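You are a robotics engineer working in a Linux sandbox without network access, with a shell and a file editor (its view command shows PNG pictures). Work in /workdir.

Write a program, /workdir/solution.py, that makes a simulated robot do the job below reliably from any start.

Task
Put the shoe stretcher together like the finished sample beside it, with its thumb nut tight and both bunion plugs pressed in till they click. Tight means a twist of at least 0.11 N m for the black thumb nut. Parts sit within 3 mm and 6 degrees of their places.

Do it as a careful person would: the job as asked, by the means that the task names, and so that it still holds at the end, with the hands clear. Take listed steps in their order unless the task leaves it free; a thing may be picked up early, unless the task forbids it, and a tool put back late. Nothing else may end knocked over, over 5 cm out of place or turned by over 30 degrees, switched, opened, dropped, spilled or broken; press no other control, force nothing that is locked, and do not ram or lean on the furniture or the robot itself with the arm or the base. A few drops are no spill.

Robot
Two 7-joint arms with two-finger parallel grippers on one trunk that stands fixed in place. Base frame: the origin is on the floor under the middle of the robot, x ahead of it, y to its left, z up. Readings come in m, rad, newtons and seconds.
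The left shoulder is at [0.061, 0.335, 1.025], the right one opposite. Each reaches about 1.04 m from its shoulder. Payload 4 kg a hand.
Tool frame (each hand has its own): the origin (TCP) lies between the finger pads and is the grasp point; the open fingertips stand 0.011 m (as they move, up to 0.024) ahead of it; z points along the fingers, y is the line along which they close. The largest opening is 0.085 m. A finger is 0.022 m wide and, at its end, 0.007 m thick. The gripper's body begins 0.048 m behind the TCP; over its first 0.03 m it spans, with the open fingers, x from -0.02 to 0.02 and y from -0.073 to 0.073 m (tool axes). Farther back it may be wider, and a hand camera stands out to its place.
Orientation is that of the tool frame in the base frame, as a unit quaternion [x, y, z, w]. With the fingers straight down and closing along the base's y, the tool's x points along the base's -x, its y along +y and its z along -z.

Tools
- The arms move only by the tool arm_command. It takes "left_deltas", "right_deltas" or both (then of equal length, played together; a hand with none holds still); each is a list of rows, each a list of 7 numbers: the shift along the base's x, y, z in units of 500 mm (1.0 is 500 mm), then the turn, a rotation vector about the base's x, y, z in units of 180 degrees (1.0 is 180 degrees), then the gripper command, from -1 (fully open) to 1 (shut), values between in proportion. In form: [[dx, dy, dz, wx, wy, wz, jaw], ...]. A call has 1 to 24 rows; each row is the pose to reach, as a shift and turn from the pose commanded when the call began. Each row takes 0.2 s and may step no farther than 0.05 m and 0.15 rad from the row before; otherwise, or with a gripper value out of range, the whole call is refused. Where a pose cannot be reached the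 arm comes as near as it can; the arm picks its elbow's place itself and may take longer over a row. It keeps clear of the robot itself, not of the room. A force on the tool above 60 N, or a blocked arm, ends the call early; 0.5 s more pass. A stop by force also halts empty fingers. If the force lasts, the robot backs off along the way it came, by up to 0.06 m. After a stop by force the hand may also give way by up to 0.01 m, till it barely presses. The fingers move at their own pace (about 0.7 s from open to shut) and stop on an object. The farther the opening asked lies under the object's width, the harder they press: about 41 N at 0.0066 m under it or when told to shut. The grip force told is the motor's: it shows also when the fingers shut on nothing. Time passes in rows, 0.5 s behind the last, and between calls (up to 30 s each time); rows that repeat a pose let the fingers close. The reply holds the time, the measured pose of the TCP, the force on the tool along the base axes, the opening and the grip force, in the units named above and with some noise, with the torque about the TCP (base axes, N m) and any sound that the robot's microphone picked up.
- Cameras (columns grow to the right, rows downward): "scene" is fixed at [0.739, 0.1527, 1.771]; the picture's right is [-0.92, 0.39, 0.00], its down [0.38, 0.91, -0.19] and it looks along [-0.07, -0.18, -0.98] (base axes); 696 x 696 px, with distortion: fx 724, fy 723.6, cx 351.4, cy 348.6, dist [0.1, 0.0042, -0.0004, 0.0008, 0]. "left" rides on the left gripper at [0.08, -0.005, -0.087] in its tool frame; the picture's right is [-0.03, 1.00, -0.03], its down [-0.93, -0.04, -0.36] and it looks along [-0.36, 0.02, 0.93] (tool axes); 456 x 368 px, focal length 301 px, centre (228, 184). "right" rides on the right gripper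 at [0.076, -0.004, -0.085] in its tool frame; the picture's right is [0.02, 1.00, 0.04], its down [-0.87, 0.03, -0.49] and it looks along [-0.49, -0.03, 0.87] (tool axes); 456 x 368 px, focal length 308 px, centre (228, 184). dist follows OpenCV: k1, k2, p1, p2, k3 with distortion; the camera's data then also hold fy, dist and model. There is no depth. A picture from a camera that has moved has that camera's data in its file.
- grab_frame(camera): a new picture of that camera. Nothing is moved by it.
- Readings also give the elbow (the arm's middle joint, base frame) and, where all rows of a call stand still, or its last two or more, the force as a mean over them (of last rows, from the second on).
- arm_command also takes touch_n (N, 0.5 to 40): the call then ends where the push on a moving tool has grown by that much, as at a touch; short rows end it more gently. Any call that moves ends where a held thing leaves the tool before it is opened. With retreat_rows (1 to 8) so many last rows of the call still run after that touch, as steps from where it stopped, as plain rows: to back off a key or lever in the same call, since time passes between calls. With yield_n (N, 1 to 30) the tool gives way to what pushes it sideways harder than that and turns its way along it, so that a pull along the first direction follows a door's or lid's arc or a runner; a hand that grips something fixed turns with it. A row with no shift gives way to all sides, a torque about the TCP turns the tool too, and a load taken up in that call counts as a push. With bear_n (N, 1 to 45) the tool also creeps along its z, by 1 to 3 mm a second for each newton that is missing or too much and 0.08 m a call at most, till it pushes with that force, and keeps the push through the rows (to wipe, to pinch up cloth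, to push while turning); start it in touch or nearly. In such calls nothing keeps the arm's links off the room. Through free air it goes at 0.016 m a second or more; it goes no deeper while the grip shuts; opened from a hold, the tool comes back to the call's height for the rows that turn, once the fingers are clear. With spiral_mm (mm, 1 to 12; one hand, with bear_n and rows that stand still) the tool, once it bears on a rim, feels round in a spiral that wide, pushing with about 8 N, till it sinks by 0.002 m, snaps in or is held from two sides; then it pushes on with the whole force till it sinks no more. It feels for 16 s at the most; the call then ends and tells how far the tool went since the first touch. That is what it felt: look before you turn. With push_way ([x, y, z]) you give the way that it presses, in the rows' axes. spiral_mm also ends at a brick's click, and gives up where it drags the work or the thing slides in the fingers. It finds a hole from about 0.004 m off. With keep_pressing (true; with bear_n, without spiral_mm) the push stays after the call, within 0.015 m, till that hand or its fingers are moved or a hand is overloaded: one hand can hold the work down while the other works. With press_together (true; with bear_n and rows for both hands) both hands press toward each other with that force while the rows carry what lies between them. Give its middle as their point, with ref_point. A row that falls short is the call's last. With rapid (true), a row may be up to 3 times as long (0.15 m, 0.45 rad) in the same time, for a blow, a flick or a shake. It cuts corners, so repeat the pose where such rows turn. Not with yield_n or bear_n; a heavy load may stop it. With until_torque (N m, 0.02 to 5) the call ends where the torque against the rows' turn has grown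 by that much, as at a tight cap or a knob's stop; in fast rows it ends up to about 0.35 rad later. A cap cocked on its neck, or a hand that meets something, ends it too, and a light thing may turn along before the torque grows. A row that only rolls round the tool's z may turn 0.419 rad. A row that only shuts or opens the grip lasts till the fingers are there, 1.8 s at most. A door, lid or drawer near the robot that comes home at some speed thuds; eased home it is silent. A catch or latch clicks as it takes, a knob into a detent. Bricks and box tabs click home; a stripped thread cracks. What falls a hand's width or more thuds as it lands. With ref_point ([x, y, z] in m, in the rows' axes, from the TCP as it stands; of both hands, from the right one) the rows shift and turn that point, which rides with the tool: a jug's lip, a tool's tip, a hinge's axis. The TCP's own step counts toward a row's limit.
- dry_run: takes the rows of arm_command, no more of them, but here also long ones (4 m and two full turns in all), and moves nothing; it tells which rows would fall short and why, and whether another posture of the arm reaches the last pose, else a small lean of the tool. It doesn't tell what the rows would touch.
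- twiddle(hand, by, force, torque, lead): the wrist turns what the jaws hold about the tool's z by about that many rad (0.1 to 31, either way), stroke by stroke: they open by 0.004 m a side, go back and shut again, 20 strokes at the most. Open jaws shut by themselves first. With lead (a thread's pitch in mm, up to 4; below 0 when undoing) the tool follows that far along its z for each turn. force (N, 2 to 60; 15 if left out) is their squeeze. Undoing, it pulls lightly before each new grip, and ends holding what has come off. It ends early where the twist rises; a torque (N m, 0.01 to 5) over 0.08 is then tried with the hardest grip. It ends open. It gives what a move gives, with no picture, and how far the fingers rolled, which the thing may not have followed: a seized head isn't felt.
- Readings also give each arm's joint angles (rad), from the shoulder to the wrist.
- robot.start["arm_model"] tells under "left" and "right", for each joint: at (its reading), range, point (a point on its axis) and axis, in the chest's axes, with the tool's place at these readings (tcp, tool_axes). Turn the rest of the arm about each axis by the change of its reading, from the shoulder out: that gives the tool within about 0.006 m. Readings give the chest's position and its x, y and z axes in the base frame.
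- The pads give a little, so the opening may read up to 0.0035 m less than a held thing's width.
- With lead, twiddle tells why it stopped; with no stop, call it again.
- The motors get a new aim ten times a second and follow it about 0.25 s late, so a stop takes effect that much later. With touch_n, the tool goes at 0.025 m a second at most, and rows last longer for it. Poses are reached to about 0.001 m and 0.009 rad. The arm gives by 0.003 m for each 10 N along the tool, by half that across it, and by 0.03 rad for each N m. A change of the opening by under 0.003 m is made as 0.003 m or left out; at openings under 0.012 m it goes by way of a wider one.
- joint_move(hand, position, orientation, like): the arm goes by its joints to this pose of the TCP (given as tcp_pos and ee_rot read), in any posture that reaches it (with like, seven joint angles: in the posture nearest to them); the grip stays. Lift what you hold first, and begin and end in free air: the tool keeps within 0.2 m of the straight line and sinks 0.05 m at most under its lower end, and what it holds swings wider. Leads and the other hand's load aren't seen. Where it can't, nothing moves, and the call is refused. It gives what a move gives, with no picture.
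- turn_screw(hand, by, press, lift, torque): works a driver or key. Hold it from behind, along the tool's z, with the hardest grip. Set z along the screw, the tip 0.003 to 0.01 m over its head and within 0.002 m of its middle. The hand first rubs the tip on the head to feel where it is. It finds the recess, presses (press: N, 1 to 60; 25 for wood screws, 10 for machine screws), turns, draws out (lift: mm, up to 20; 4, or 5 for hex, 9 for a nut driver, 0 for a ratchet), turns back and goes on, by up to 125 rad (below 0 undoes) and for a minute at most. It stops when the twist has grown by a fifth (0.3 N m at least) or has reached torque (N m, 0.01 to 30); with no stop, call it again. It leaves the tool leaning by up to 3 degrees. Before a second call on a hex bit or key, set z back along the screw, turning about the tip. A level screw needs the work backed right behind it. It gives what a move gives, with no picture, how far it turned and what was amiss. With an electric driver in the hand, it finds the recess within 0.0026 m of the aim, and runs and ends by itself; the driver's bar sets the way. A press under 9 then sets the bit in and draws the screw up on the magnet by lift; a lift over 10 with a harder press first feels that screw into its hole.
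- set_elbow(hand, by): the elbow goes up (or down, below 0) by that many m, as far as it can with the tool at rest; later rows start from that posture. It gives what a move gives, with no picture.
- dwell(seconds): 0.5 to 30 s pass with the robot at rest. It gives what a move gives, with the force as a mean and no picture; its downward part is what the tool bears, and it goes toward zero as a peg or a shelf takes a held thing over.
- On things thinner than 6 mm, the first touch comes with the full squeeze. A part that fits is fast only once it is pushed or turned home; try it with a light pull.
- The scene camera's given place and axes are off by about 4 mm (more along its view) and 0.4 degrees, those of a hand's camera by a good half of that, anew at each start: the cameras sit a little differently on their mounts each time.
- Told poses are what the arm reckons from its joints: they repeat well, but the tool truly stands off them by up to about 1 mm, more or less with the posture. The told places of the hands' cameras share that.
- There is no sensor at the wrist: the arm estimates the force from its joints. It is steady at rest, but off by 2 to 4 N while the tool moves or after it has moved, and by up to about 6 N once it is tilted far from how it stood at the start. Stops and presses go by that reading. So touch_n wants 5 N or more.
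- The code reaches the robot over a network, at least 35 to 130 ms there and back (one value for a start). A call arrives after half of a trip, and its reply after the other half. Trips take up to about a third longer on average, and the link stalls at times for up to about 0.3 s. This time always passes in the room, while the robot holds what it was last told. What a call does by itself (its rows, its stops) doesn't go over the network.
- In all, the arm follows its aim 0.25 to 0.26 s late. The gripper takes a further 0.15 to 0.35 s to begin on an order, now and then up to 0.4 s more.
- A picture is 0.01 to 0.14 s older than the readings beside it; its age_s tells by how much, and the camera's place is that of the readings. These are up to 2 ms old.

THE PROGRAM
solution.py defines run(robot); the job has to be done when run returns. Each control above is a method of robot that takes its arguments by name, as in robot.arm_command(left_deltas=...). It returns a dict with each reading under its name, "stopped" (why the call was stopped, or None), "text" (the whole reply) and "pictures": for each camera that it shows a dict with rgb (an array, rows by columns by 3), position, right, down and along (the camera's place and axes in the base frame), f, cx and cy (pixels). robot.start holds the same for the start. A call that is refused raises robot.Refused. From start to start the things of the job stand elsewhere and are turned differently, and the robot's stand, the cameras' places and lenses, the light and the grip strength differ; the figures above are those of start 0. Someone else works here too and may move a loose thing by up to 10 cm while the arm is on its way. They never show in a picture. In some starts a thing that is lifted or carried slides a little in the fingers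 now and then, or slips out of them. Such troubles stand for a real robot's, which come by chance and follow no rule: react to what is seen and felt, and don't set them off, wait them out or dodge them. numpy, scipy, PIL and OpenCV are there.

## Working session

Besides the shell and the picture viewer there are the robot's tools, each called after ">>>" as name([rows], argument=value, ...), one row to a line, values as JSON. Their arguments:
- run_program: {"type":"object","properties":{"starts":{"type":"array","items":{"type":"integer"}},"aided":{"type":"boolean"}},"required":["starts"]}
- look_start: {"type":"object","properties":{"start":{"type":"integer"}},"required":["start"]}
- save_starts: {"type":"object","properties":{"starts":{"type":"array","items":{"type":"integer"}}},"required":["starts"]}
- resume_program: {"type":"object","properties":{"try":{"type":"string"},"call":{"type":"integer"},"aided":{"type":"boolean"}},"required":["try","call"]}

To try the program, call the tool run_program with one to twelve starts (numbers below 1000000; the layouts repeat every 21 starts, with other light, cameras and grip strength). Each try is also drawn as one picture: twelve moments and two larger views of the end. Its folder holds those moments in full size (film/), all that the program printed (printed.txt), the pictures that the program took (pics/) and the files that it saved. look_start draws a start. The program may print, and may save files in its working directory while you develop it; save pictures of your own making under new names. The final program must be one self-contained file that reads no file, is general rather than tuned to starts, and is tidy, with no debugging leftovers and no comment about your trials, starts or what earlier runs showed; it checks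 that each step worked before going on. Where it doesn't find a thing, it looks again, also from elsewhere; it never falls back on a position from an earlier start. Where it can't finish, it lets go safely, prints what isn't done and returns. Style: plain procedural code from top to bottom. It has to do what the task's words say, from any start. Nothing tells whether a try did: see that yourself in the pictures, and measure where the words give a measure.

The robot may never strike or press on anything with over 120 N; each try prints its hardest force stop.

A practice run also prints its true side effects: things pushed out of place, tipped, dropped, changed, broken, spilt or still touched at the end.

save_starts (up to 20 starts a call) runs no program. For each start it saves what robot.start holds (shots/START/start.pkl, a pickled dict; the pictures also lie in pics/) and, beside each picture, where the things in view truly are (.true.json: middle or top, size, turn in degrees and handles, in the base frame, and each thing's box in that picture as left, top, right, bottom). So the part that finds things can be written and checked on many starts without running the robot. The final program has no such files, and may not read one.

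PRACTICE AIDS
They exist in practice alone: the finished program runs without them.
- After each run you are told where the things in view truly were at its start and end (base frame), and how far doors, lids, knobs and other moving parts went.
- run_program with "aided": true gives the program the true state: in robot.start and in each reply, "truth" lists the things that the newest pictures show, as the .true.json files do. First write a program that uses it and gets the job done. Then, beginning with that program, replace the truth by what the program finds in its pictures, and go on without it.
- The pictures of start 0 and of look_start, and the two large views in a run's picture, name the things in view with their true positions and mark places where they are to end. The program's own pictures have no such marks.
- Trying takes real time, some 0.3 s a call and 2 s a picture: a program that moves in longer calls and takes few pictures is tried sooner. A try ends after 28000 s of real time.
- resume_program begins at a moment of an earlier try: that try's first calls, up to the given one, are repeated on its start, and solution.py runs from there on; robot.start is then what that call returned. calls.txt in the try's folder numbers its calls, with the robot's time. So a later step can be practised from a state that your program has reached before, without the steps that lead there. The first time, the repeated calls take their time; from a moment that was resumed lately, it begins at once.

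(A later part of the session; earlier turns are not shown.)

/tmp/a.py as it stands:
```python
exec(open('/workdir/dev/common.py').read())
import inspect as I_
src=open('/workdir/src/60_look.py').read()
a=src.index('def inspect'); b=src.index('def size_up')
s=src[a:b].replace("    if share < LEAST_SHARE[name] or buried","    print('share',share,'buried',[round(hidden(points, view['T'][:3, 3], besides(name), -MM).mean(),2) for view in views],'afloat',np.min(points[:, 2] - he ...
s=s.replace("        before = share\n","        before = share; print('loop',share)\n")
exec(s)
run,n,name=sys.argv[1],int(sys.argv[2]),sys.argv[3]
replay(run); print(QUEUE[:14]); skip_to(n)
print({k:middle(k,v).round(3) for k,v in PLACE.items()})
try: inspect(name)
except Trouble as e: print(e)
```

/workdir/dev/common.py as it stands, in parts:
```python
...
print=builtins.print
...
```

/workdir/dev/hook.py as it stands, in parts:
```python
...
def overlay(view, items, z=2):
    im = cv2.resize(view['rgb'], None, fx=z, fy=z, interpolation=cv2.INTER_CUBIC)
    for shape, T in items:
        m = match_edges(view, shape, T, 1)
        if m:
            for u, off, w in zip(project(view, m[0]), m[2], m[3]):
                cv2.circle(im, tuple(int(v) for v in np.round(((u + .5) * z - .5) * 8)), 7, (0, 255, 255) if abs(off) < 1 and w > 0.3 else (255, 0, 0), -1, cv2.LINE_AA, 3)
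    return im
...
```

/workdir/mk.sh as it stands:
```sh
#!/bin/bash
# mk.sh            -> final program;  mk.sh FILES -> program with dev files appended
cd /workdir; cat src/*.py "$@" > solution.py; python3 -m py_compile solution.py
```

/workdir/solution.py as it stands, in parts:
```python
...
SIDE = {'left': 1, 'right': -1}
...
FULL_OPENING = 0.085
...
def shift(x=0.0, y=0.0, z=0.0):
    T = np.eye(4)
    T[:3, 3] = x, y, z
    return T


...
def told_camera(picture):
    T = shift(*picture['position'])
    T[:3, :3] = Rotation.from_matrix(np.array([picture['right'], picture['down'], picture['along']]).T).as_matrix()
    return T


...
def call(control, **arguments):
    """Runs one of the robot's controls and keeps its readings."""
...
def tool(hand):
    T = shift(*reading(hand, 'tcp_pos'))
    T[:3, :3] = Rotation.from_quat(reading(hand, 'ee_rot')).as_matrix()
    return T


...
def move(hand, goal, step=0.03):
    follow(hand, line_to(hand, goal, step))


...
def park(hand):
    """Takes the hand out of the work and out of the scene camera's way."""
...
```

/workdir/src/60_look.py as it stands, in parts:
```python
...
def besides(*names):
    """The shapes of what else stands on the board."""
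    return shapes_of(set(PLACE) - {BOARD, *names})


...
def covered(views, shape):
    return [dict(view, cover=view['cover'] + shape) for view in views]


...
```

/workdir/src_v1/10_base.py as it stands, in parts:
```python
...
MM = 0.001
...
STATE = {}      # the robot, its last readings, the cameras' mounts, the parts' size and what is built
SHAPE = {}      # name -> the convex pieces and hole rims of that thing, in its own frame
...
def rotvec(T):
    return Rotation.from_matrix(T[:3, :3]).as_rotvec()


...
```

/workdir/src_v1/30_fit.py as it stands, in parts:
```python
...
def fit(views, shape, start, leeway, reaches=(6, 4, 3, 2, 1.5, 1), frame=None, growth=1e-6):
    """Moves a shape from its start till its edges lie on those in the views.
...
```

```bash
cd /workdir && cat >> /tmp/a.py <<'EOF'
ims=[overlay(v,[(SHAPE[name],TT)]) for v in covered(VV,besides(name))]
cv2.imwrite('/workdir/v/a.png',np.hstack(ims[1:])[...,::-1])
print(STATE['size'], fit(covered(VV,besides(name)),SHAPE[name],TT,[5*MM]*3+[0,0,.1],growth=0.03)[1:])
EOF
python3 /tmp/a.py 037_start620003 24 'long toe block' | tail -3
```

```text
share 0.673112573405201 buried [np.float64(0.0), np.float64(0.0), np.float64(0.0)] afloat -0.00015168404642429412 [ 0.7656 -0.4228  0.7493] 1.4901161193847656e-08 1.0040992601370078
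the long toe block is not where it seemed to be
0.9993071174382689 (np.float64(0.6603148508975856), np.float64(1.0063423978238835), np.float64(275.9979395659651))
```

View /workdir/v/a.png

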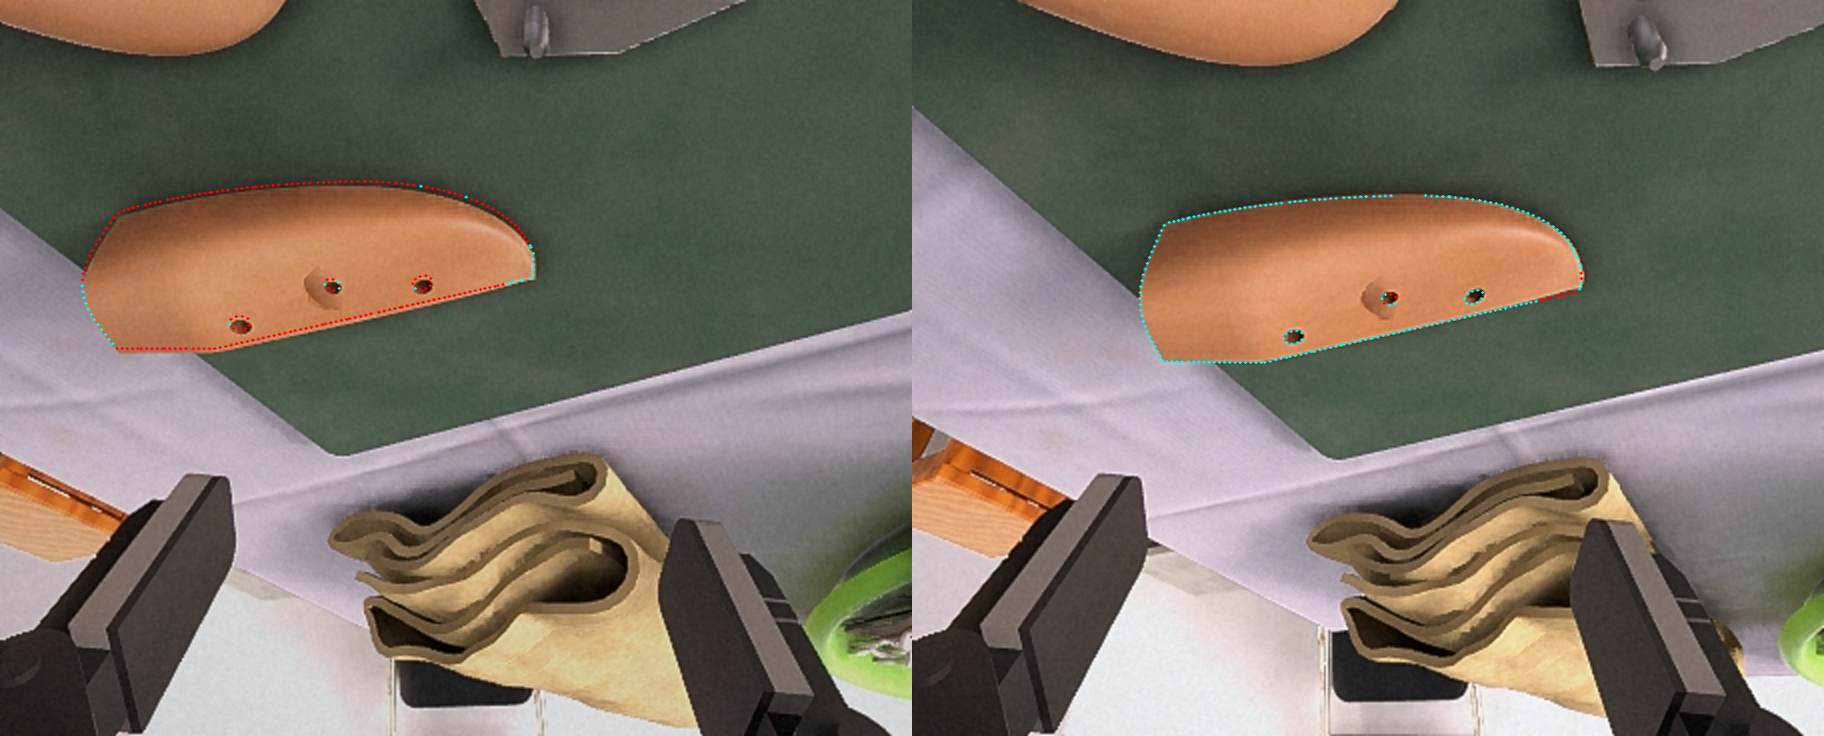

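```bash
cd /workdir && cat src/40_arm.py; for n in 024 027 029; do cat runs/037_start620003/pics/${n}_right.json | tr -d '\n ' ; echo; done; sed -n 18,32p runs/037_start620003/calls.txt | cut -c1-250
```

```text
# ---------------------------------------------------------------- the arms

def call(control, **arguments):
    """Runs one of the robot's controls and keeps its readings."""
    robot = STATE['robot']
    try:
        reply = getattr(robot, control)(**arguments)
    except robot.Refused as refusal:
        raise Trouble(f'the robot refused {control}: {refusal}')
    STATE['readings'].update(reply)
    STATE['clicked'] |= 'heard: snap' in reply['text'] or 'heard: click' in reply['text']
    for hand in list(HELD):
        if 'left the tool' in str(reply.get('stopped')) or reading(hand, 'gripper_width') < STATE['opening'][hand] + 2 * MM:
            name, hold = HELD.pop(hand)
            STATE['last seen'][name] = tool(hand) @ hold
            PLACE[name] = STATE['last seen'][name]
            if not over_seat(name):
                del PLACE[name]
            STATE['tumbled'].add(name)
            raise Trouble(f'the {name} has slipped out of the {hand} hand')
    return reply


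def reading(hand, what):
    return np.array(STATE['readings'][f'{hand}_{what}'])


def tool(hand):
    T = shift(*reading(hand, 'tcp_pos'))
    T[:3, :3] = Rotation.from_quat(reading(hand, 'ee_rot')).as_matrix()
    return T


def shoulder(hand):
    return np.array([0.06, 0.33 * SIDE[hand], 1.025])


def posture(hand, T):
    """The arm's stretch and its wrist's bend and roll at tool poses, with the elbow up and outward."""
    x, y, z, tcp = (T[..., :3, k] for k in range(4))
    wrist = tcp - WRIST_TO_TCP * z - shoulder(hand)
    stretch, way = norm(wrist, axis=-1, keepdims=True), unit(wrist)
    along = np.minimum((UPPER_ARM ** 2 - FOREARM ** 2 + stretch ** 2) / (2 * stretch), UPPER_ARM)
    outward = 0.825 * unit(UP - way * way[..., 2:]) + 0.565 * SIDE[hand] * unit(np.cross(UP, way))
    forearm = unit(wrist - along * way - np.sqrt(UPPER_ARM ** 2 - along ** 2) * outward)
    hinge = np.cross(z, forearm)
    return (stretch[..., 0], np.arctan2(norm(hinge, axis=-1), np.sum(forearm * z, -1)),
            SIDE[hand] * np.arctan2(np.sum(hinge * x, -1), np.sum(hinge * y, -1)))


def strain(hand, T, limit=1.0):
    """How near the arm is to its limits at tool poses; endless where it cannot reach them."""
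    stretch, bend, roll = posture(hand, T)
    use = np.abs([(stretch - 0.53) / 0.184, (bend - 1.18) / 0.75, roll / 2.65])
    return np.where(use.max(0) < limit, np.sum(use ** 6, 0), np.inf)


def lean_and_yaw(T):
    lean = between(-UP, T[:3, 2])
    return lean, heading(turn(*-lean) @ T @ DOWN)


def play(hand, poses, **options):
    """One call of arm_command through these poses."""
    now = tool(hand)
    jaw = float(np.clip(1 - 2 * STATE['opening'][hand] / FULL_OPENING, -1, 1))
    rows = [np.r_[(T[:3, 3] - now[:3, 3]) / 0.5, rotvec(T @ inv(now)) / PI, jaw].tolist() for T in poses]
    return call('arm_command', **{hand + '_deltas': rows}, **options)


def line_to(hand, goal, step, split=1):
    """Poses on the straight line to the goal, turning the way round that the wrist allows."""
    now = tool(hand)
    (lean, yaw), (end_lean, end_yaw) = lean_and_yaw(now), lean_and_yaw(goal)
    spin = wrap(end_yaw - yaw)
    if abs(spin) > 0.5:
        wanted = -SIDE[hand] * (posture(hand, goal)[2] - reading(hand, 'joint angles')[6])
        spin = wanted + wrap(spin - wanted)
    count = split * (int(max(apart(goal, now) / step, (abs(spin) + norm(end_lean - lean)) / 0.13)) + 1)
    return [shift(*(now[:3, 3] + t * (goal - now)[:3, 3])) @ turn(*(lean + t * (end_lean - lean)))
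            @ turn(z=yaw + t * spin) @ DOWN for t in np.arange(1, count + 1) / count]


def follow(hand, poses):
    """Moves through free air; raises Trouble where the tool does not get there."""
    for first in range(0, len(poses), 23):
        rows = poses[first:first + 23]
        reply = play(hand, rows + rows[-1:])
        if reply['stopped']:
            raise Trouble(f'the {hand} arm was stopped: {reply["stopped"]}')
        if apart(tool(hand), rows[-1]) > 0.012 or norm(rotvec(rows[-1] @ inv(tool(hand)))) > 0.06:
            raise Trouble(f'the {hand} arm fell short')


def move(hand, goal, step=0.03):
    follow(hand, line_to(hand, goal, step))


def lower(hand, goal, force):
    """Moves slowly to the goal or to a touch; tells whether it touched."""
    rest = reading(hand, 'ft_force')[2]
    while True:
        poses = line_to(hand, goal, 4 * MM if apart(tool(hand), goal) > 0.04 else 2 * MM)
        stopped = play(hand, poses[:24], touch_n=force)['stopped']
        if stopped or len(poses) <= 24:
            return bool(stopped) or reading(hand, 'ft_force')[2] - rest > force


def settle(hand, goal):
    """Moves to a nearby pose and takes up what is left of the error."""
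    for _ in range(4):
        move(hand, goal, 0.01)
        if apart(tool(hand), goal) < 0.3 * MM and norm(rotvec(goal @ inv(tool(hand)))) < 0.005:
            break


def grip(hand, opening):
    """Drives the fingers to that opening and gives the opening at which they came to rest."""
    STATE['opening'][hand] = opening
    for _ in range(4):
        before = reading(hand, 'gripper_width')
        play(hand, [tool(hand)] * 3)
        width = float(reading(hand, 'gripper_width'))
        if abs(width - opening) < 3.5 * MM or abs(width - before) < MM:
            break
    return width


def calibrate(hand):
    """Finds where the hand's camera really sits, by the open fingers that it sees."""
    pictures = STATE['robot'].start['pictures'][hand], call('grab_frame', camera=hand)['pictures'][hand]
    told = inv(tool(hand)) @ told_camera(pictures[1])
    views, fingers = [make_view(picture, told) for picture in pictures], finger_shape(reading(hand, 'gripper_width'))
    starts = [shift(*point) for point in itertools.product(np.arange(-6, 7, 3) * MM, repeat=3)]
    error, share, _ = best_fit(views, fingers, starts, [3 * MM] * 3 + [0.003] * 3, (6, 4, 2, 1, 1), told)
    STATE['mount'][hand] = inv(error) @ told if share > 0.5 else told
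    STATE['told mount'][hand] = told


def look(hand):
    """A new view from a hand's camera."""
    picture = call('grab_frame', camera=hand)['pictures'][hand]
    T = told_camera(picture) @ inv(STATE['told mount'][hand])
    width = reading(hand, 'gripper_width')
    fingers = moved(finger_shape(width) + knuckle_shape(width), T)
    load = moved(SHAPE[HELD[hand][0]], T @ HELD[hand][1]) if hand in HELD else []
    return dict(make_view(picture, T @ STATE['mount'][hand]), tool=T, fingers=fingers, cover=fingers + load)


{"position":[0.6361,-0.3685,0.8936],"right":[0.6039,0.7934,-0.0767],"down":[0.5344,-0.3314,0.7776],"along":[0.5915,-0.5106,-0.6241],"f":298.5,"cx":228.0,"cy":184.0,"age_s":0.118}
{"position":[0.6958,-0.2996,0.8945],"right":[0.6041,0.7932,-0.0771],"down":[0.534,-0.3311,0.7779],"along":[0.5915,-0.5111,-0.6237],"f":298.5,"cx":228.0,"cy":184.0,"age_s":0.118}
{"position":[0.6659,-0.3335,0.8924],"right":[0.604,0.7928,-0.082],"down":[0.5315,-0.324,0.7827],"along":[0.594,-0.5163,-0.617],"f":298.5,"cx":228.0,"cy":184.0,"age_s":0.132}
18 66.4 s grab_frame
19 70.6 s arm_command
20 70.7 s grab_frame
21 72.2 s arm_command
22 72.3 s grab_frame
23 73.7 s arm_command
24 73.8 s grab_frame
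25 96.5 s arm_command
26 96.5 s grab_frame
27 100.2 s arm_command
28 100.2 s grab_frame
29 103.4 s arm_command
30 108.9 s arm_command
31 111.5 s arm_command
32 111.5 s grab_frame
```

```bash
cd /workdir && cat src/50_plan.py
```

```text
# ---------------------------------------------------------------- keeping clear of things

RELIEF_CORNER, RELIEF_CELLS = np.array([0.3, -0.75]), (1500, 800)     # a cell is a millimetre wide
BERTH = 8 * MM


def make_relief(without=()):
    """Two maps of the heights on the table: a close one for the fingers, one with a berth for all else."""
    unknown = 0 if SAMPLE in PLACE else 0.08
    heights = np.full(RELIEF_CELLS, ground(np.zeros(3)) + unknown, np.float32)
    # Other things may stand behind the board, and at those ends of the table that have not been seen bare.
    beyond = [solid(prism(np.add(rounded(700, 100, 1), (0, 360)), 0, 100), 1)]
    beyond += [solid(prism(np.add(rounded(100, 150, 1), (560 * end, 150)), 0, 200), 1) for end in {1, -1} - STATE['bare ends']]
    for piece in shapes_of(set(PLACE) - set(without)) + moved(beyond, PLACE[BOARD]):
        if 'planes' in piece:
            cells = (piece['v'][:, :2] - RELIEF_CORNER) / MM
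            low, high = np.maximum(cells.min(0).astype(int), 0), np.maximum(cells.max(0).astype(int) + 2, 0)
            window = heights[low[1]:high[1], low[0]:high[0]]
            if window.size:
                under = np.zeros(window.shape, np.float32)
                paint(under, cells - low)
                rows, columns = np.nonzero(under)
                roof = piece['planes'][piece['planes'][:, 2] > 0.3]
                tops = -(((np.c_[columns, rows] + low) * MM + RELIEF_CORNER) @ roof[:, :2].T + roof[:, 3]) / roof[:, 2]
                window[rows, columns] = np.maximum(window[rows, columns], tops.min(1))
    return np.array([cv2.dilate(heights, np.ones((3, 3))), cv2.dilate(heights, np.ones((15, 15))) + BERTH])


def heights_under(relief, layer, points):
    cells = np.clip((points[..., 1::-1] - RELIEF_CORNER[::-1]) / MM + 0.5, 0, np.subtract(RELIEF_CELLS, 1)).astype(int)
    return relief[layer, cells[..., 0], cells[..., 1]]


def fill(boxes, gap):
    """Points that fill boxes, which are given in mm by their ranges in x, y and z."""
    return MM * np.array([point for box in boxes for point in itertools.product(
        *(np.linspace(low, high, int(abs(high - low) / gap) + 2) for low, high in box))])


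@functools.lru_cache(None)
def hand_points(width, opening):
    """Points of a hand that shuts from an opening onto a width (mm), and the map that each one goes by."""
    tip, half = tip_lead(width * MM) / MM, opening / 2
    pad = [((-x, x), (width / 2, half + 6.6), (tip - back, tip - front))
           for x, back, front in ((11, 37, 4.5), (9.5, 2, 1.4), (6.3, 1, 0))]
    finger = fill(pad + [((-7.5, 7.5), (half + 10, half + 13.5), (tip - 44, tip - 6))], 4)
    wide = half / 4 + 65
    body = fill([((-14, 14), (-half - 30, half + 30), (tip - 60, tip - 48)), ((-20, 20), (-wide, wide), (-85, -60)),
                 ((-38, 38), (-38, 38), (-340, -90)), ((-57, 100), (-28, 28), (-120, -83)),
                 ((-40, 75), (-55, 55), (-160, -138))], 15)
    return np.vstack([finger, finger * [1, -1, 1], body]), np.repeat([0, 1], [2 * len(finger), len(body)])


def bulk(name):
    """Points all over a thing."""
    v = corners(name)
    points, hull = fill([zip(v.min(0) / MM, v.max(0) / MM)], 10), ConvexHull(v).equations
    return np.vstack([v, points[np.max(points @ hull[:, :3].T + hull[:, 3], 1) < MM]])


def safe_levels(hand, poses, relief, opening=0.0):
    """For each pose, the height from which the hand, also opened that far, and its load are well clear of everything."""
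    width = float(reading(hand, 'gripper_width'))
    points = hand_points(round(width / MM), round(max(width, opening) / MM))[0]
    if hand in HELD:
        points = np.vstack([points, put(HELD[hand][1], bulk(HELD[hand][0]))])
    return np.array([T[2, 3] + 6 * MM + np.max(heights_under(relief, 1, put(T, points)) - put(T, points)[:, 2]) for T in poses])


def travel(hand, goal):
    """Goes to the goal, or as near over it as is safe. A load is carried low; an empty hand passes over everything."""
    now, relief = tool(hand), make_relief()
    goal = shift(z=max(safe_levels(hand, [goal], relief)[0] - goal[2, 3], 0)) @ goal
    path = [now] + line_to(hand, goal, 0.02 if hand in HELD else 0.035, 4)
    levels = maximum_filter1d(safe_levels(hand, path, relief), 13)[::4]
    if (hand not in HELD or SPINDLE not in PLACE) and norm((goal - now)[:2, 3]) > 0.1:
        levels = np.maximum(levels, PLACE[BOARD][2, 3] + 0.11)
    rows = np.arange(len(levels))
    levels = np.max(levels - 0.012 * np.abs(rows - rows[:, None]), 1)
    path = [shift(z=max(level - T[2, 3], 0)) @ T for T, level in zip(path[::4], levels)]
    if apart(path[0], now) > 2 * MM:
        move(hand, path[0], 0.02)
    follow(hand, path[1:])
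    if apart(path[-1], goal) > 2 * MM:
        move(hand, goal, 0.012)


# ---------------------------------------------------------------- choosing grasps

def pinch(point, yaw, pitch, width, cost, roll=0.0):
    """A grasp from above whose pads reach down to that point (mm)."""
    T = shift(*np.multiply(point, STATE['size'] * MM)) @ shift(z=(4.9 + width / 2 * abs(roll)) * MM) @ turn(z=yaw) @ DOWN
    width *= STATE['size'] * MM
    T = T @ turn(y=pitch) @ turn(x=roll) @ shift(6 * MM * np.sign(pitch), 0, 4.9 * MM - tip_lead(width))
    return dict(T=T, width=width + abs(roll) * 0.012, cost=cost + abs(pitch) + 8 * abs(roll), square=roll == 0)


def plug_grasps():
    """Grasps of a plug's head from all round."""
    size = STATE['size'] * MM
    # The tool's pitch from the dome, and how far the head's middle is from the pad's middle line and from its tip (mm).
    holds = [(0, 0, 3.5), (0.4, 3, 3), (2.35, 0, 3.5), (-2.35, 0, 3.5), (2.35, -4, 6), (2.35, 4, 6), (-2.35, -4, 6), (-2.35, 4, 6)]
    for lean, offset, side in itertools.product((0.42, 0.34, 0.26, 0, -0.35), (6, 4, 2, 0, -6), (1, -1)):
        depth = 4.87 + (7.75 * size / MM - 5.8 - 6.1 * abs(np.sin(lean)) - offset * np.sin(lean)) / np.cos(lean)
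        holds += [(side * (PI / 2 - lean), side * offset, depth)] * int(depth > 2.9)
    grasps = []
    for pitch, offset, depth in holds:
        T = shift(z=4.5 * size) @ DOWN @ turn(y=pitch) @ shift(offset * MM, 0, depth * MM - tip_lead(15 * size))
        grasps.append(dict(T=T, width=15.5 * size, cost=1 - 0.15 * depth, square=True))
    return grasps


def turning_grasps(centre, widths, yaws):
    """Slanting grasps from four sides, with which a block can be turned from one face onto another."""
    grasps = [(k, pinch((0, 0, -7), yaw, 0.8, widths[k % 2], 1)) for k, yaw in itertools.product(range(4), yaws)]
    return [dict(grasp, T=shift(*np.multiply(centre, STATE['size'] * MM)) @ turn(x=k * PI / 2) @ grasp['T']) for k, grasp in grasps]


def edge_grasps(width):
    """Slanting grasps with which a flat part that stands on its edge can be laid flat."""
    return [pinch((5 * pitch, 0, 1.5), 0, pitch, width, 1.5) for pitch in (0.8, -0.8)]


def rod_grasps():
    """Grasps of the spindle's round rod that keep the hand off the rest of the work."""
    grasps, points = [], hand_points(12, 20)[0]
    for x, roll, yaw, pitch in itertools.product((-48, -70, -124, -171), (0, 0.3, -0.3, 0.6, -0.6), (0, PI), (0, 0.4, -0.4)):
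        grasp = pinch((0, 0, -9.5), yaw, pitch, 7, 2 * abs(roll) + abs(x + 60) / 100)
        grasp['T'] = shift(*np.multiply((x, 0, KNOB[2]), STATE['size'] * MM)) @ turn(x=roll) @ grasp['T']
        low = np.insert(put(grasp['T'], points[points[:, 2] > -0.09]), 3, 1, 1)
        if all((low @ piece['planes'].T).max(1).min() > MM for piece in SHAPE[SPINDLE] if 'planes' in piece):
            grasps.append(grasp)
    return grasps


def rough_grasps(name):
    """Grasps from above that take a thing just as it lies."""
    grasps, T = [], PLACE[name]
    for yaw, (offset, pitch) in itertools.product(np.arange(24) * PI / 12, ((0, 0), (6, 0), (-6, 0), (0, 0.6), (0, -0.6), (0, -1))):
        frame = inv(T) @ shift(*middle(name, T)) @ turn(z=yaw) @ DOWN @ turn(y=pitch)
        across = put(inv(frame), corners(name))[:, 1]
        width = np.ptp(across)
        if width < 0.066:
            grasps.append(dict(T=frame @ shift(offset * MM, across.min() + width / 2, (6 - 3 * abs(pitch)) * MM - tip_lead(width)),
                               width=width, cost=abs(offset) / 6 + 3 * abs(pitch) + 100 * width, square=False))
    return grasps


def grasps_of(name):
    """Ways to take a thing: the tool's pose in its frame, its width there, a cost, and whether the hold is square."""
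    halves, pitches, each = (0, PI), (0, 0.3, -0.3, 0.55, -0.55), itertools.product
    if name in TOES:
        return [pinch((x, 10 * TOES[name][0], z), yaw, pitch, 37, abs(x + 8) / 25 + z / 40, roll)
                for (x, z), yaw, pitch, roll in each(((-8, 6), (-8, 15), (-28, 8), (10, 5), (6, 11)), halves, pitches,
                                                     (0, 0.25, -0.25, 0.45, -0.45))
                ] + turning_grasps((-46, 6 * TOES[name][0], 18), (34.5, 40), (0,))
    if name == HEEL:
        return [pinch(point, yaw + across, pitch, width, cost) for (point, across, width, cost), yaw, pitch in
                each((((8, 0, 25), 0, 51.5, 0), ((0, 0, 33), PI / 2, 47.6, 0.6)), halves, pitches)
                ] + turning_grasps((4, 0, 28), (51.5, 49.6), halves)
    if name == BRIDGE:
        return [pinch((0, 0, 1.5), yaw + across, pitch, width, cost) for (across, width, cost), yaw, pitch in
                each(((PI / 2, 24.4, 0), (0, 44, 0.3)), halves, pitches + (0.8, -0.8))] + edge_grasps(44)
    if name == NUT:
        return [pinch((0, 0, z), 0, pitch, 24.7, z / 5) for z, pitch in each((2, 5), pitches + (0.8, -0.8))] + edge_grasps(24.7)
    return rod_grasps() if name == SPINDLE else plug_grasps()


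def grasp_costs(hand, poses, grasps, relief=None, spare=4 * MM):
    """What each grasp (columns) costs with the thing at each pose (rows); endless where the hand cannot go.

    With a relief, the hand must be clear of it with that much opening to spare.
    """
    tools = np.reshape(poses, (-1, 1, 4, 4)) @ np.reshape([grasp['T'] for grasp in grasps], (-1, 4, 4))
    costs = strain(hand, tools) + [grasp['cost'] for grasp in grasps] + np.where(tools[..., 2, 2] > -0.2, np.inf, 0)
    if relief is not None:
        for row, column in np.argwhere(np.isfinite(costs)):
            width = grasps[column]['width']
            points, layers = hand_points(round(width / MM), round((width + spare) / MM))
            points = put(tools[row, column], points)
            if np.any(points[:, 2] < heights_under(relief, layers, points) + 0.3 * MM):
                costs[row, column] = np.inf
    return costs


def symmetries(name):
    count = 24 if name in PLUGS + (NUT,) else 2 if name == BRIDGE else 1
    return np.array([turn(z=a) for a in np.arange(count) * 2 * PI / count])


def upside_down(name):
    """The turn that puts a flat part's other face on top."""
    return shift(z=corners(name)[:, 2].max()) @ turn(x=PI)


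def setbacks(poses, grasps):
    """How often the fingers have come down in vain about where they would for each grasp (columns) and pose (rows)."""
    tools = poses[:, None] @ np.reshape([grasp['T'] for grasp in grasps], (-1, 4, 4))
    return sum((norm((tools - T) @ [0, 0, 0.02, 1], axis=-1) < 5 * MM) & (np.abs(tools[..., 1] @ T[:, 1]) > 0.95)
               for T in STATE['failed grasps'])


def ways_to_take(hand, name, grasps):
    """Those of the grasps that are open to the hand where the thing lies, each with its pose and the opening to come with."""
    T, relief = PLACE[name], make_relief([name])
    hover = put(T, SHAPE[name][0]['v'])[:, 2].min() - heights_under(relief, 0, middle(name, T))
    relief += hover if abs(hover) < 4 * MM else 0
    poses, ways = T @ symmetries(name), {}
    if name in (BRIDGE, NUT) and tilt(T) > 1:
        poses = np.vstack([poses, poses @ upside_down(name)])
    roomy, failed = np.array([cv2.dilate(relief[0], np.ones((7, 7))), relief[1]]), setbacks(poses, grasps)
    # The opening to spare, its cost, and after how many setbacks it is given up.
    openings = (7 * MM, 1.2, 3), (12 * MM, 0.4, 2), (18 * MM, 0, 1)
    for (spare, extra, patience), (heights, risk) in itertools.product(openings, ((roomy, 0), (relief, 1))):
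        costs = grasp_costs(hand, poses, grasps, heights, spare + 2 * MM) + extra + risk
        costs += np.where(failed < patience, 2 * failed, np.inf)
        for k, cost in enumerate(costs.min(0)):
            if cost < ways.get(k, {'cost': np.inf})['cost']:
                ways[k] = dict(grasps[k], pose=poses[costs[:, k].argmin()], opening=grasps[k]['width'] + spare, cost=cost)
    return list(ways.values())


def seats(name):
    """The poses on the spindle in which a part may be let go."""
    return shift(z=LET_GO[name] * MM) @ seat(name) @ symmetries(name)


def best_carry(ways, poses, relief, spare=4 * MM):
    """The cheapest (hand, grasp, pose) that brings a thing to one of the poses, or None."""
    best, least = None, np.inf
    for hand, grasps in ways.items():
        costs = grasp_costs(hand, poses, grasps, relief, spare)
        if costs.min(initial=np.inf) < least:
            row, column = np.unravel_index(costs.argmin(), costs.shape)
            best, least = (hand, grasps[column], poses[row]), costs.min()
    return best


def least_costs(ways, poses):
    """For each pose of a thing, the cost of the cheapest of these grasps, by the arms' reach alone."""
    return np.min([grasp_costs(hand, poses, grasps).min(1, initial=np.inf) for hand, grasps in ways.items()], 0)


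def square(grasps):
    return [grasp for grasp in grasps if grasp['square']]


def ways_to_seat(hand, name):
    """The grasps with which the hand could put the part on the spindle."""
    grasps = square(grasps_of(name))
    costs = grasp_costs(hand, PLACE[SPINDLE] @ seats(name), grasps, make_relief([name])).min(0)
    return [dict(grasp, cost=cost) for grasp, cost in zip(grasps, costs) if np.isfinite(cost)]


def footprint(points, margin):
    """Points that cover the ground under these, and a margin round it."""
    hull = ConvexHull(points[:, :2]).equations
    cover = grid(0.3, 0.3, 6 * MM).reshape(-1, 3)
    return cover[np.max(cover[:, :2] @ hull[:, :2].T + hull[:, 2], 1) < margin]


def on_board(points, border):
    return np.all(np.abs(put(inv(PLACE[BOARD]), points))[:, :2] < corners(BOARD).max(0)[:2] - border)


def is_free(points, relief):
    return heights_under(relief, 1, points).max() < PLACE[BOARD][2, 3] + BERTH + 2 * MM


def usual_face(name):
    return turn(y=PI / 2 if name in PLUGS else 0)


def off_the_ground(ways, poses):
    """Those of the grasps that keep the hand above z = 0 with the thing at one of the poses."""
    def lowest(grasp):
        points = hand_points(round(grasp['width'] / MM), round(grasp['width'] / MM) + 4)[0]
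        return max(put(T @ grasp['T'], points)[:, 2].min() for T in poses)
    return {hand: [grasp for grasp in grasps if lowest(grasp) > 0.3 * MM] for hand, grasps in ways.items()}


def plan_stopover(name, face, near, ways, onward=None):
    """(hand, grasp, pose) that lays a part, turned so, on a free spot of the board where an onward grasp can take it."""
    lying = resting(name, face)
    relief, under = make_relief([name]), footprint(put(lying, corners(name)), 10 * MM)
    spots = np.array([PLACE[BOARD] @ shift(*point) for point in grid(0.33, 0.13, 0.025).reshape(-1, 3)])
    spots = (spots[:, None] @ [turn(z=a) for a in np.arange(12) * PI / 6]).reshape(-1, 4, 4)
    border, rolls = 0.025 if name in PLUGS else 0, symmetries(name)[::12]
    poses = [T @ lying @ roll for T in spots if on_board(put(T, under), border) and is_free(put(T, under), relief) for roll in rolls]
    costs = least_costs(off_the_ground(ways, shift(z=2 * MM) @ lying @ rolls), poses) + [4 * apart(T, near) for T in poses]
    if onward:
        costs += least_costs(off_the_ground(onward, lying @ rolls), poses).reshape(-1, len(rolls)).min(1).repeat(len(rolls))
    for k in np.argsort(costs)[:min(np.isfinite(costs).sum(), 600)]:
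        carry = best_carry(ways, [shift(z=2 * MM) @ poses[k]], relief)
        if carry and (not onward or best_carry(onward, poses[k] @ rolls, relief, 24 * MM)):
            return carry[:2] + (poses[k],)
    return None


def plan_carry(name):
    """The next carry (hand, grasp, pose) that brings a loose part nearer to its seat, or None, and whether it ends there."""
    now, onward = PLACE[name], {hand: ways_to_seat(hand, name) for hand in SIDE}
    ways = {hand: ways_to_take(hand, name, grasps_of(name)) for hand in SIDE}
    direct = best_carry({hand: square(ways[hand]) for hand in SIDE}, PLACE[SPINDLE] @ seats(name), make_relief([name]))
    if direct:
        return direct, True
    usual, any_way = usual_face(name), dict.fromkeys(SIDE, square(grasps_of(name)))
    useful = off_the_ground(any_way, resting(name, usual) @ symmetries(name)[::12])
    carry = plan_stopover(name, usual, now, ways, onward)
    if abs(tilt(now) - tilt(usual)) > 0.3:
        carry = carry or plan_stopover(name, usual, now, ways, useful)
        if name in BLOCKS:
            carry = carry or plan_stopover(name, turn(y=PI / 2 if name == HEEL else -PI / 2), now, ways, useful)
    if not carry:
        ways = {hand: ways_to_take(hand, name, rough_grasps(name)) for hand in SIDE}
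        for further in (onward, useful, any_way):
            carry = carry or plan_stopover(name, now, now, ways, further)
    return carry, False


def upright_grasps(point, width, lean=0.0):
    """Poses of a hand that stands straight over a point of the spindle, or leans that far, with its fingertips there."""
    return [pinch(np.subtract(point, 6 * np.sign(pitch) * (turn(z=yaw) @ DOWN)[:3, 0]), yaw, pitch, width, 2 * abs(np.sign(pitch)))
            for yaw, pitch in itertools.product(np.arange(12) * PI / 6, {0, lean, -lean})]


def knob_grasps():
    """Poses of a hand that stands round the knob and leans away from the nut."""
    width = 38.2 * STATE['size'] * MM
    knob = shift(*np.multiply(KNOB, STATE['size'] * MM))
    return [dict(T=knob @ turn(x=roll) @ turn(y=-lean) @ turn(z=yaw) @ DOWN @ shift(z=8 * MM - tip_lead(width)),
                 width=width, cost=4 * abs(roll) + 2 * abs(lean - 0.5))
            for roll, lean, yaw in itertools.product((0, 0.2, -0.2), (0.3, 0.5, 0.7), (0, PI))]


def nut_and_knob_hands():
    return ('right', 'left') if PLACE[SPINDLE][1, 0] < 0 else ('left', 'right')


def plan_cage():
    """(hand, grasp, pose) with which the knob is held while the nut is turned."""
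    return best_carry({nut_and_knob_hands()[1]: knob_grasps()}, [PLACE[SPINDLE]], make_relief([SPINDLE]), 0.014)


def reach_costs(name, poses, relief):
    """For each pose of the spindle, how hard it is to reach that part's seat; endless where the seat is not over bare board."""
    level = [grasp for grasp in square(grasps_of(name)) if grasp['T'][2, 2] < -0.8]
    if name in PLUGS:
        costs = least_costs(dict.fromkeys(SIDE, upright_grasps(SEAT[name] + 30 * UP, 0)), poses)
    elif name == NUT:
        hand, helper = nut_and_knob_hands()
        costs = least_costs({hand: upright_grasps(SEAT[NUT] + 15 * UP, 25)}, poses) + least_costs({helper: knob_grasps()}, poses)
    else:
        costs = least_costs(dict.fromkeys(SIDE, level), poses @ seat(name))
    under = footprint(corners(name), 4 * MM)
    bare = [on_board(home[None, :3, 3], 6 * MM) and heights_under(relief, 0, put(home, under)).max() < home[2, 3] + 3 * MM
            for home in poses @ seat(name)]
    return np.where(bare, costs, np.inf)


def workable(name):
    """Whether that part can be put on, pressed home or tightened with the spindle where it lies."""
    return (np.isfinite(reach_costs(name, PLACE[SPINDLE][None], make_relief([name, SPINDLE]))[0])
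            and (name in STATE['built'] or any(ways_to_seat(hand, name) for hand in SIDE)) and (name != NUT or bool(plan_cage())))


def places_for_spindle(name, ways, relief):
    """Ways to shift the spindle and swing it about its knob, each as a row of poses, the most promising for that part first."""
    pivot, steps = shift(KNOB[0] * STATE['size'] * MM), np.arange(-11, 12)
    offsets = 2.2 * MM * steps * np.abs(steps)
    moves = np.array(list(itertools.product(offsets[3:-3], offsets, (0, 0.1, -0.1, 0.2, -0.2, 0.33, -0.33, 0.5, -0.5))))
    poses = np.array([shift(x, y) @ PLACE[SPINDLE] @ pivot @ turn(z=a) @ inv(pivot) for x, y, a in moves])
    costs = least_costs(ways, poses) + norm(moves * [4, 4, 1], axis=1) + reach_costs(name, poses, relief)
    costs += np.where(norm(poses[:, :3, 3] - PLACE[SPINDLE][:3, 3], axis=1) < 0.015, np.inf, 0)
    costs += sum(np.minimum(reach_costs(part, poses, relief), 3) for part in SEAT if part not in STATE['built'])
    finished, outline = footprint(corners(SAMPLE), 7 * MM)[::3], ConvexHull(corners(SAMPLE)[:, :2]).equations
    costs += [8 * np.mean(np.abs(heights_under(relief, 1, put(T, finished)) - BERTH - PLACE[BOARD][2, 3]) > 3 * MM) for T in poses]
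    for part in set(PLACE) & set(SEAT):
        points = inv(poses) @ PLACE[part] @ np.insert(corners(part)[::5], 3, 1, 1).T
        gaps = (outline @ points[:, [0, 1, 3]]).max(1).min(1)
        costs += (6 if part == name else 1.5) * np.exp(-np.maximum(gaps, 0) / 0.02)
    now = PLACE[SPINDLE] @ pivot
    for k in np.argsort(costs)[:np.isfinite(costs).sum()]:
        if on_board((poses[k] @ pivot)[None, :3, 3], 5 * MM) or not moves[k, :2].any():
            yield costs[k], [shift(x, y) @ now @ turn(z=a) @ inv(pivot) for x, y, a in np.linspace(0, 1, 21)[:, None] * moves[k]]


def plan_slide(name):
    """(hand, grasp, poses) that get the spindle to where that part, and if possible all the rest, can be worked on.

    It is slid through these poses. Only a bare spindle that is hemmed in is lifted; then there is a single pose.
    """
    now, relief = PLACE[SPINDLE], make_relief([SPINDLE])
    ways = {hand: ways_to_take(hand, SPINDLE, grasps_of(SPINDLE)) for hand in SIDE}
    body = np.vstack([np.linspace(a, b, int(norm(b - a) / (5 * MM)) + 1, endpoint=False)
                      for piece in SHAPE[SPINDLE] for a, b in zip(piece['a'], piece['b'])])
    lift, worth_sliding = None, np.inf
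    for cost, stages in places_for_spindle(name, ways, relief):
        if cost > worth_sliding:
            break
        overlap = [np.max(heights_under(relief, 0, put(T, body)) - put(T, body)[:, 2]) for T in stages]
        plan = None
        if max(overlap) < max(overlap[0], 3 * MM) + MM:
            for hand, grasps in ways.items():
                worst = grasp_costs(hand, stages[::2], grasps, relief).max(0)
                plan = (hand, grasps[worst.argmin()], stages) if np.isfinite(worst).any() else plan
        carry = not (plan or lift or STATE['built']) and overlap[-1] < 3 * MM and best_carry(ways, stages[-1:], relief)
        PLACE[SPINDLE] = stages[-1]
        works = (plan or carry) and workable(name)
        PLACE[SPINDLE] = now
        if works and plan:
            return plan
        if works:
            lift, worth_sliding = carry[:2] + (stages[-1:],), cost + 3
    return lift
```

```bash
cd /workdir && cat >> /tmp/a.py <<'EOF'
for v in covered(VV,besides(name)):
    T,sh,*_=fit([v],SHAPE[name],TT,[0,0,0,0.02,0.02,0.02],frame=v['T'])
    print('age',v['age_s'],'share',round(sh,2),'cam rot',rotvec(inv(v['T'])@T@inv(TT)@v['T']).round(4), 'told rot vs last', rotvec(inv(VV[-1]['T'])@v['T']).round(4))
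EOF
python3 /tmp/a.py 037_start620003 24 'long toe block' | tail -3 &  python3 /tmp/a.py 037_start620006 26 'long toe block' | tail -7; wait
for r in runs/037_*; do echo $r $(cat $r/pics/*_right.json | grep -o '"age_s": [0-9.]*' | awk '{s+=$2;n++}END{print s/n}') $(cat $r/pics/*_left.json | grep -o '"age_s": [0-9.]*' | awk '{s+=$2;n++}END{print s/n}') $(grep -c 'not where' $r/printed.txt); done
```

```text
loop 0.6064340368545843
share 0.6112023474262008 buried [np.float64(0.0), np.float64(0.0), np.float64(0.0)] afloat 0.003103553998776376 [ 0.7739 -0.3488  0.7495] 0.0 2.795166854871396
the long toe block is not where it seemed to be
1.0267514615187878 (np.float64(0.745980154487372), np.float64(0.985294502344736), np.float64(475.2393778192089))
age 0.114 share 0.78 cam rot [ 0.0059 -0.0031 -0.0029] told rot vs last [ 0.003  -0.0041 -0.001 ]
age 0.121 share 0.82 cam rot [ 0.0006 -0.0021 -0.0004] told rot vs last [ 0.0026 -0.0046 -0.0015]
age 0.127 share 0.82 cam rot [ 0.0078 -0.0012  0.0002] told rot vs last [-0. -0.  0.]
age 0.118 share 0.95 cam rot [-0.0002 -0.0002 -0.0001] told rot vs last [0.0087 0.0036 0.0038]
age 0.118 share 0.89 cam rot [-0.0067  0.0013 -0.0007] told rot vs last [0.0082 0.0032 0.0038]
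age 0.132 share 0.96 cam rot [ 0.0007  0.0002 -0.0009] told rot vs last [-0.  0. -0.]
runs/037_start620001 0.0311529 0.0391129 0
runs/037_start620002 0.029723 0.0313636 0
runs/037_start620003 0.120755 0.123944 1
runs/037_start620004 0.0835089 0.0841957 0
runs/037_start620005 0.11874 0.118842 0
runs/037_start620006 0.127429 0.123387 1
runs/037_start620007 0.03385 0.0363333 0
runs/037_start620008 0.122556 0.121471 12
runs/037_start620009 0.0376355 0.0365714 0
runs/037_start620010 0.0336573 0.0345294 0
runs/037_start620011 0.0368151 0.0348 0
runs/037_start620012 0.0350989 0.0347703 0
```

```bash
cd /workdir && cat > dev/exp7.py <<'EOF'
import time
def run(robot):
    STATE.update({'robot': robot, 'readings': dict(robot.start), 'opening': dict.fromkeys(SIDE, FULL_OPENING), 'clicked': False})
    hand = 'right'
    park(hand)
    R = np.array([[0.604,0.7928,-0.082],[0.5315,-0.324,0.7827],[0.594,-0.5163,-0.617]]).T
    C = shift(0.6659,-0.3335,0.9224); C[:3,:3] = Rotation.from_matrix(R).as_matrix()
    p = robot.start['pictures'][hand]
    T0 = shift(*robot.start['right_tcp_pos']); T0[:3,:3] = Rotation.from_quat(robot.start['right_ee_rot']).as_matrix()
    pose = C @ inv(inv(T0) @ told_camera(p))
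    def d(goal): return f"t={STATE['readings']['clock']:.2f} {np.round((inv(goal) @ tool(hand))[:3,3]/MM,1)} {np.round(rotvec(inv(goal) @ tool(hand))*1000,1)}"
    for rep in range(2):
      for side in (1,-1,0):
        goal = pose @ shift(y=0.045*side)
        move(hand, goal, 0.035)
        out=[d(goal)]
        if rep == 0:
            a = call('grab_frame', camera=hand)['pictures'][hand]; out.append(d(goal))
        call('dwell', seconds=0.5); out.append(d(goal))
        b = call('grab_frame', camera=hand)['pictures'][hand]; out.append(d(goal))
        call('dwell', seconds=1.5); out.append(d(goal))
        c = call('grab_frame', camera=hand)['pictures'][hand]
        g = lambda p: p['rgb'][:220].mean(2)
        print(rep, side, *out, sep='\n  ')
        if rep == 0: print('  px a-c', np.round(cv2.phaseCorrelate(g(a), g(c))[0],2), a['age_s'])
        print('  px b-c', np.round(cv2.phaseCorrelate(g(b), g(c))[0],2), b['age_s'])
EOF
cp solution.py /tmp/fallback.py; ./mk.sh dev/exp7.py
```

```text
(no output)
```

>>> run_program(starts=[620003,620001])

```text
start 620003: the program ran to its end; ended at 47 s after 35 calls; force stops 0; side effects: none; picture: runs/039_start620003/film.png
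truly, at the start (base frame, m): stretcher spindle middle [0.756, -0.183, 0.76], turned -99.0 degrees; long toe block middle [0.765, -0.422, 0.748], turned 58.0 degrees; short toe block middle [0.657, -0.415, 0.748], turned 27.0 degrees; brass bridge plate middle [0.667, 0.022, 0.732], turned 172.0 degrees; heel block middle [0.748, 0.122, 0.753], turned -33.0 degrees; black thumb nut middle [0.579, -0.097, 0.723], turned 124.0 degrees; white bunion plug middle [0.598, -0.136, 0.736], turned -87.0 degrees; white bunion plug middle [0.562, -0.255, 0.724], turned -133.0 degrees
truly, at the end (base frame, m): stretcher spindle middle [0.756, -0.183, 0.76], turned -99.0 degrees; long toe block middle [0.765, -0.422, 0.748], turned 58.0 degrees; short toe block middle [0.657, -0.415, 0.748], turned 27.0 degrees; brass bridge plate middle [0.667, 0.022, 0.732], turned 172.0 degrees; heel block middle [0.748, 0.122, 0.753], turned -33.0 degrees; black thumb nut middle [0.579, -0.097, 0.723], turned 124.0 degrees; white bunion plug middle [0.598, -0.136, 0.736], turned -87.0 degrees; white bunion plug middle [0.562, -0.255, 0.724], turned -133.0 degrees; stretcher work board middle [0.757, -0.146, 0.727], turned -97.0 degrees; white left trainer tongue middle [1.045, -0.245, 0.849], turned to 117.1 degrees (shut 0.0, open 150.0); olive towel middle [1.129, -0.515, 0.757], its own corners [[0.951, -0.579, 0.748], [0.953, -0.43, 0.73], [0.978, -0.436, 0.756], [0.947, -0.578, 0.759]], 16% lying open; white left trainer middle [1.135, -0.252, 0.797], turned 178.0 degrees
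truly, parts that move: white left trainer tongue turns from 0 (shut) to 150 (open) degrees: 117.1 at the start, 117.1 to 117.1 on the way, 117.1 at the end
0
  1
  t=20.00 [-0.   0.5 -0.3] [ 2.3  2.3 -2.4]
  t=20.00 [-0.   0.5 -0.3] [ 2.3  2.3 -2.4]
  t=21.10 [0.1 0.3 0. ] [ 3.4  4.3 -0.7]
  t=21.10 [0.1 0.3 0. ] [ 3.4  4.3 -0.7]
  t=23.30 [-0.1  0.4 -0. ] [ 3.4  4.3 -0.7]
  px a-c [0.22 0.63] 0.118
  px b-c [-0.03  0.43] 0.13
0
  -1
  t=24.80 [ 0.4 -0.4  0.7] [ 1.1 -1.8 -1.4]
  t=24.80 [ 0.4 -0.4  0.7] [ 1.1 -1.8 -1.4]
  t=25.90 [ 0.3 -0.2  0.4] [ 3.  -2.4 -1.9]
  t=25.90 [ 0.3 -0.2  0.4] [ 3.  -2.4 -1.9]
  t=28.10 [ 0.3 -0.2  0.4] [ 3.  -2.4 -1.9]
  px a-c [-0.06  0.7 ] 0.134
  px b-c [-0.03  0.53] 0.113
0
  0
  t=29.50 [0.  0.4 0.2] [-0.7 -1.1 -1. ]
  t=29.50 [0.  0.4 0.2] [-0.7 -1.1 -1. ]
  t=30.60 [-0.1  0.2  0. ] [-0.7 -1.1 -1. ]
  t=30.60 [-0.1  0.2  0. ] [-0.7 -1.1 -1. ]
  t=32.80 [-0.   0.2  0.1] [-0.7 -1.1 -1. ]
  px a-c [0.2  0.41] 0.134
  px b-c [0.02 0.55] 0.113
1
  1
  t=34.10 [ 0.2  0.1 -0.5] [-0.7 -1.1 -1. ]
  t=35.10 [ 0.1 -0.2 -0.5] [-0.7 -1.1 -1. ]
  t=35.10 [ 0.1 -0.2 -0.5] [-0.7 -1.1 -1. ]
  t=37.30 [ 0.2 -0.2 -0.5] [-0.7 -1.1 -1. ]
  px b-c [0.05 0.56] 0.117
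1
  -1
  t=38.80 [-0.6  0.2  0.6] [-3.3  2.2  1.5]
  t=39.80 [-0.   0.4  1. ] [-3.3  2.2  1.5]
  t=39.80 [-0.   0.4  1. ] [-3.3  2.2  1.5]
  t=42.00 [-0.   0.5  0.8] [-3.3  2.2  1.5]
  px b-c [-0.02  0.42] 0.13
1
  0
  t=43.40 [-0.4 -0.7 -0.3] [-3.3  2.2  1.5]
  t=44.50 [-0.4 -0.7 -0.4] [-3.3  2.2  1.5]
  t=44.50 [-0.4 -0.7 -0.4] [-3.3  2.2  1.5]
  t=46.60 [-0.4 -0.7 -0.4] [-3.3  2.2  1.5]
  px b-c [0.03 0.51] 0.107

start 620001: the program ran to its end; ended at 32 s after 34 calls; force stops 0; side effects: none; picture: runs/039_start620001/film.png
truly, at the start (base frame, m): stretcher spindle middle [0.684, -0.015, 0.765], turned -99.0 degrees; long toe block middle [0.618, -0.277, 0.753], turned 62.0 degrees; short toe block middle [0.746, -0.253, 0.753], turned -24.0 degrees; brass bridge plate middle [0.548, 0.14, 0.737], turned -179.0 degrees; heel block middle [0.59, 0.282, 0.758], turned -131.0 degrees; black thumb nut middle [0.508, 0.007, 0.739], turned -124.0 degrees; white bunion plug middle [0.615, -0.111, 0.74], turned -131.0 degrees; white bunion plug middle [0.521, -0.191, 0.74], turned 56.0 degrees; stretcher work board middle [0.675, 0.012, 0.732], turned -86.0 degrees
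truly, at the end (base frame, m): stretcher spindle middle [0.684, -0.015, 0.765], turned -99.0 degrees; long toe block middle [0.618, -0.277, 0.753], turned 62.0 degrees; short toe block middle [0.746, -0.253, 0.753], turned -24.0 degrees; brass bridge plate middle [0.548, 0.14, 0.737], turned -179.0 degrees; heel block middle [0.59, 0.282, 0.758], turned -131.0 degrees; black thumb nut middle [0.508, 0.007, 0.739], turned -124.0 degrees; white bunion plug middle [0.615, -0.111, 0.74], turned -131.0 degrees; white bunion plug middle [0.521, -0.191, 0.74], turned 56.0 degrees; rolled face towel middle [1.096, -0.278, 0.739], its own corners [[1.22, -0.222, 0.748], [0.978, -0.325, 0.748], [0.962, -0.307, 0.725], [1.206, -0.2, 0.724]], 18% lying open; olive towel middle [1.109, -0.281, 0.761], its own corners [[0.946, -0.377, 0.752], [0.92, -0.23, 0.734], [0.945, -0.232, 0.761], [0.942, -0.377, 0.763]], 16% lying open; stretcher work board middle [0.675, 0.012, 0.732], turned -86.0 degrees
0
  1
  t=5.70 [ 0.1  0.1 -0.1] [ 5.  -0.1 -3.9]
  t=5.70 [ 0.1  0.1 -0.1] [ 5.  -0.1 -3.9]
  t=6.80 [0.1 0.1 0.1] [ 7.3 -0.4 -2.5]
  t=6.80 [0.1 0.1 0.1] [ 7.3 -0.4 -2.5]
  t=9.00 [ 0.1  0.2 -0.1] [ 7.3 -0.4 -2.5]
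  px a-c [-0.07  0.52] 0.043
  px b-c [0.01 0.44] 0.048
0
  -1
  t=10.50 [ 0.  -0.3  0.5] [-2.3  2.6 -0.7]
  t=10.50 [ 0.  -0.3  0.5] [-2.3  2.6 -0.7]
  t=11.60 [ 0.  -0.   0.1] [-1.8  4.5 -0.9]
  t=11.60 [ 0.  -0.   0.1] [-1.8  4.5 -0.9]
  t=13.70 [ 0.1 -0.   0.2] [-1.8  4.5 -0.9]
  px a-c [0.11 0.42] 0.039
  px b-c [0.03 0.56] 0.034
0
  0
  t=15.00 [ 0.2 -0.3  0.1] [-0.4  2.1 -1.2]
  t=15.00 [ 0.2 -0.3  0.1] [-0.4  2.1 -1.2]
  t=16.10 [ 0.2 -0.3  0.1] [-1.5  2.4  1.7]
  t=16.10 [ 0.2 -0.3  0.1] [-1.5  2.4  1.7]
  t=18.30 [ 0.2 -0.3  0.1] [-1.5  2.4  1.7]
  px a-c [-0.09  0.54] 0.039
  px b-c [-0.01  0.52] 0.044
1
  1
  t=19.70 [-0.   1.2 -0.4] [ 1.8 -7.3 -0. ]
  t=20.80 [-0.1  0.9 -0.3] [-0.1 -6.8  0.4]
  t=20.80 [-0.1  0.9 -0.3] [-0.1 -6.8  0.4]
  t=22.90 [-0.   0.9 -0.2] [-0.1 -6.8  0.4]
  px b-c [-0.02  0.56] 0.034
1
  -1
  t=24.40 [ 0.3 -0.7  0.3] [-1.8  4.5 -0.9]
  t=25.40 [-0.2 -0.5  0.2] [-0.4  2.1 -1.2]
  t=25.40 [-0.2 -0.5  0.2] [-0.4  2.1 -1.2]
  t=27.60 [-0.1 -0.5  0.2] [-0.4  2.1 -1.2]
  px b-c [-0.03  0.51] 0.021
1
  0
  t=28.80 [-0.2 -0.1  0.2] [-1.8  4.5 -0.9]
  t=29.90 [-0.3 -0.3  0.1] [-0.4  2.1 -1.2]
  t=29.90 [-0.3 -0.3  0.1] [-0.4  2.1 -1.2]
  t=32.00 [-0.3 -0.3  0.2] [-0.4  2.1 -1.2]
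  px b-c [-0.02  0.61] 0.017
```

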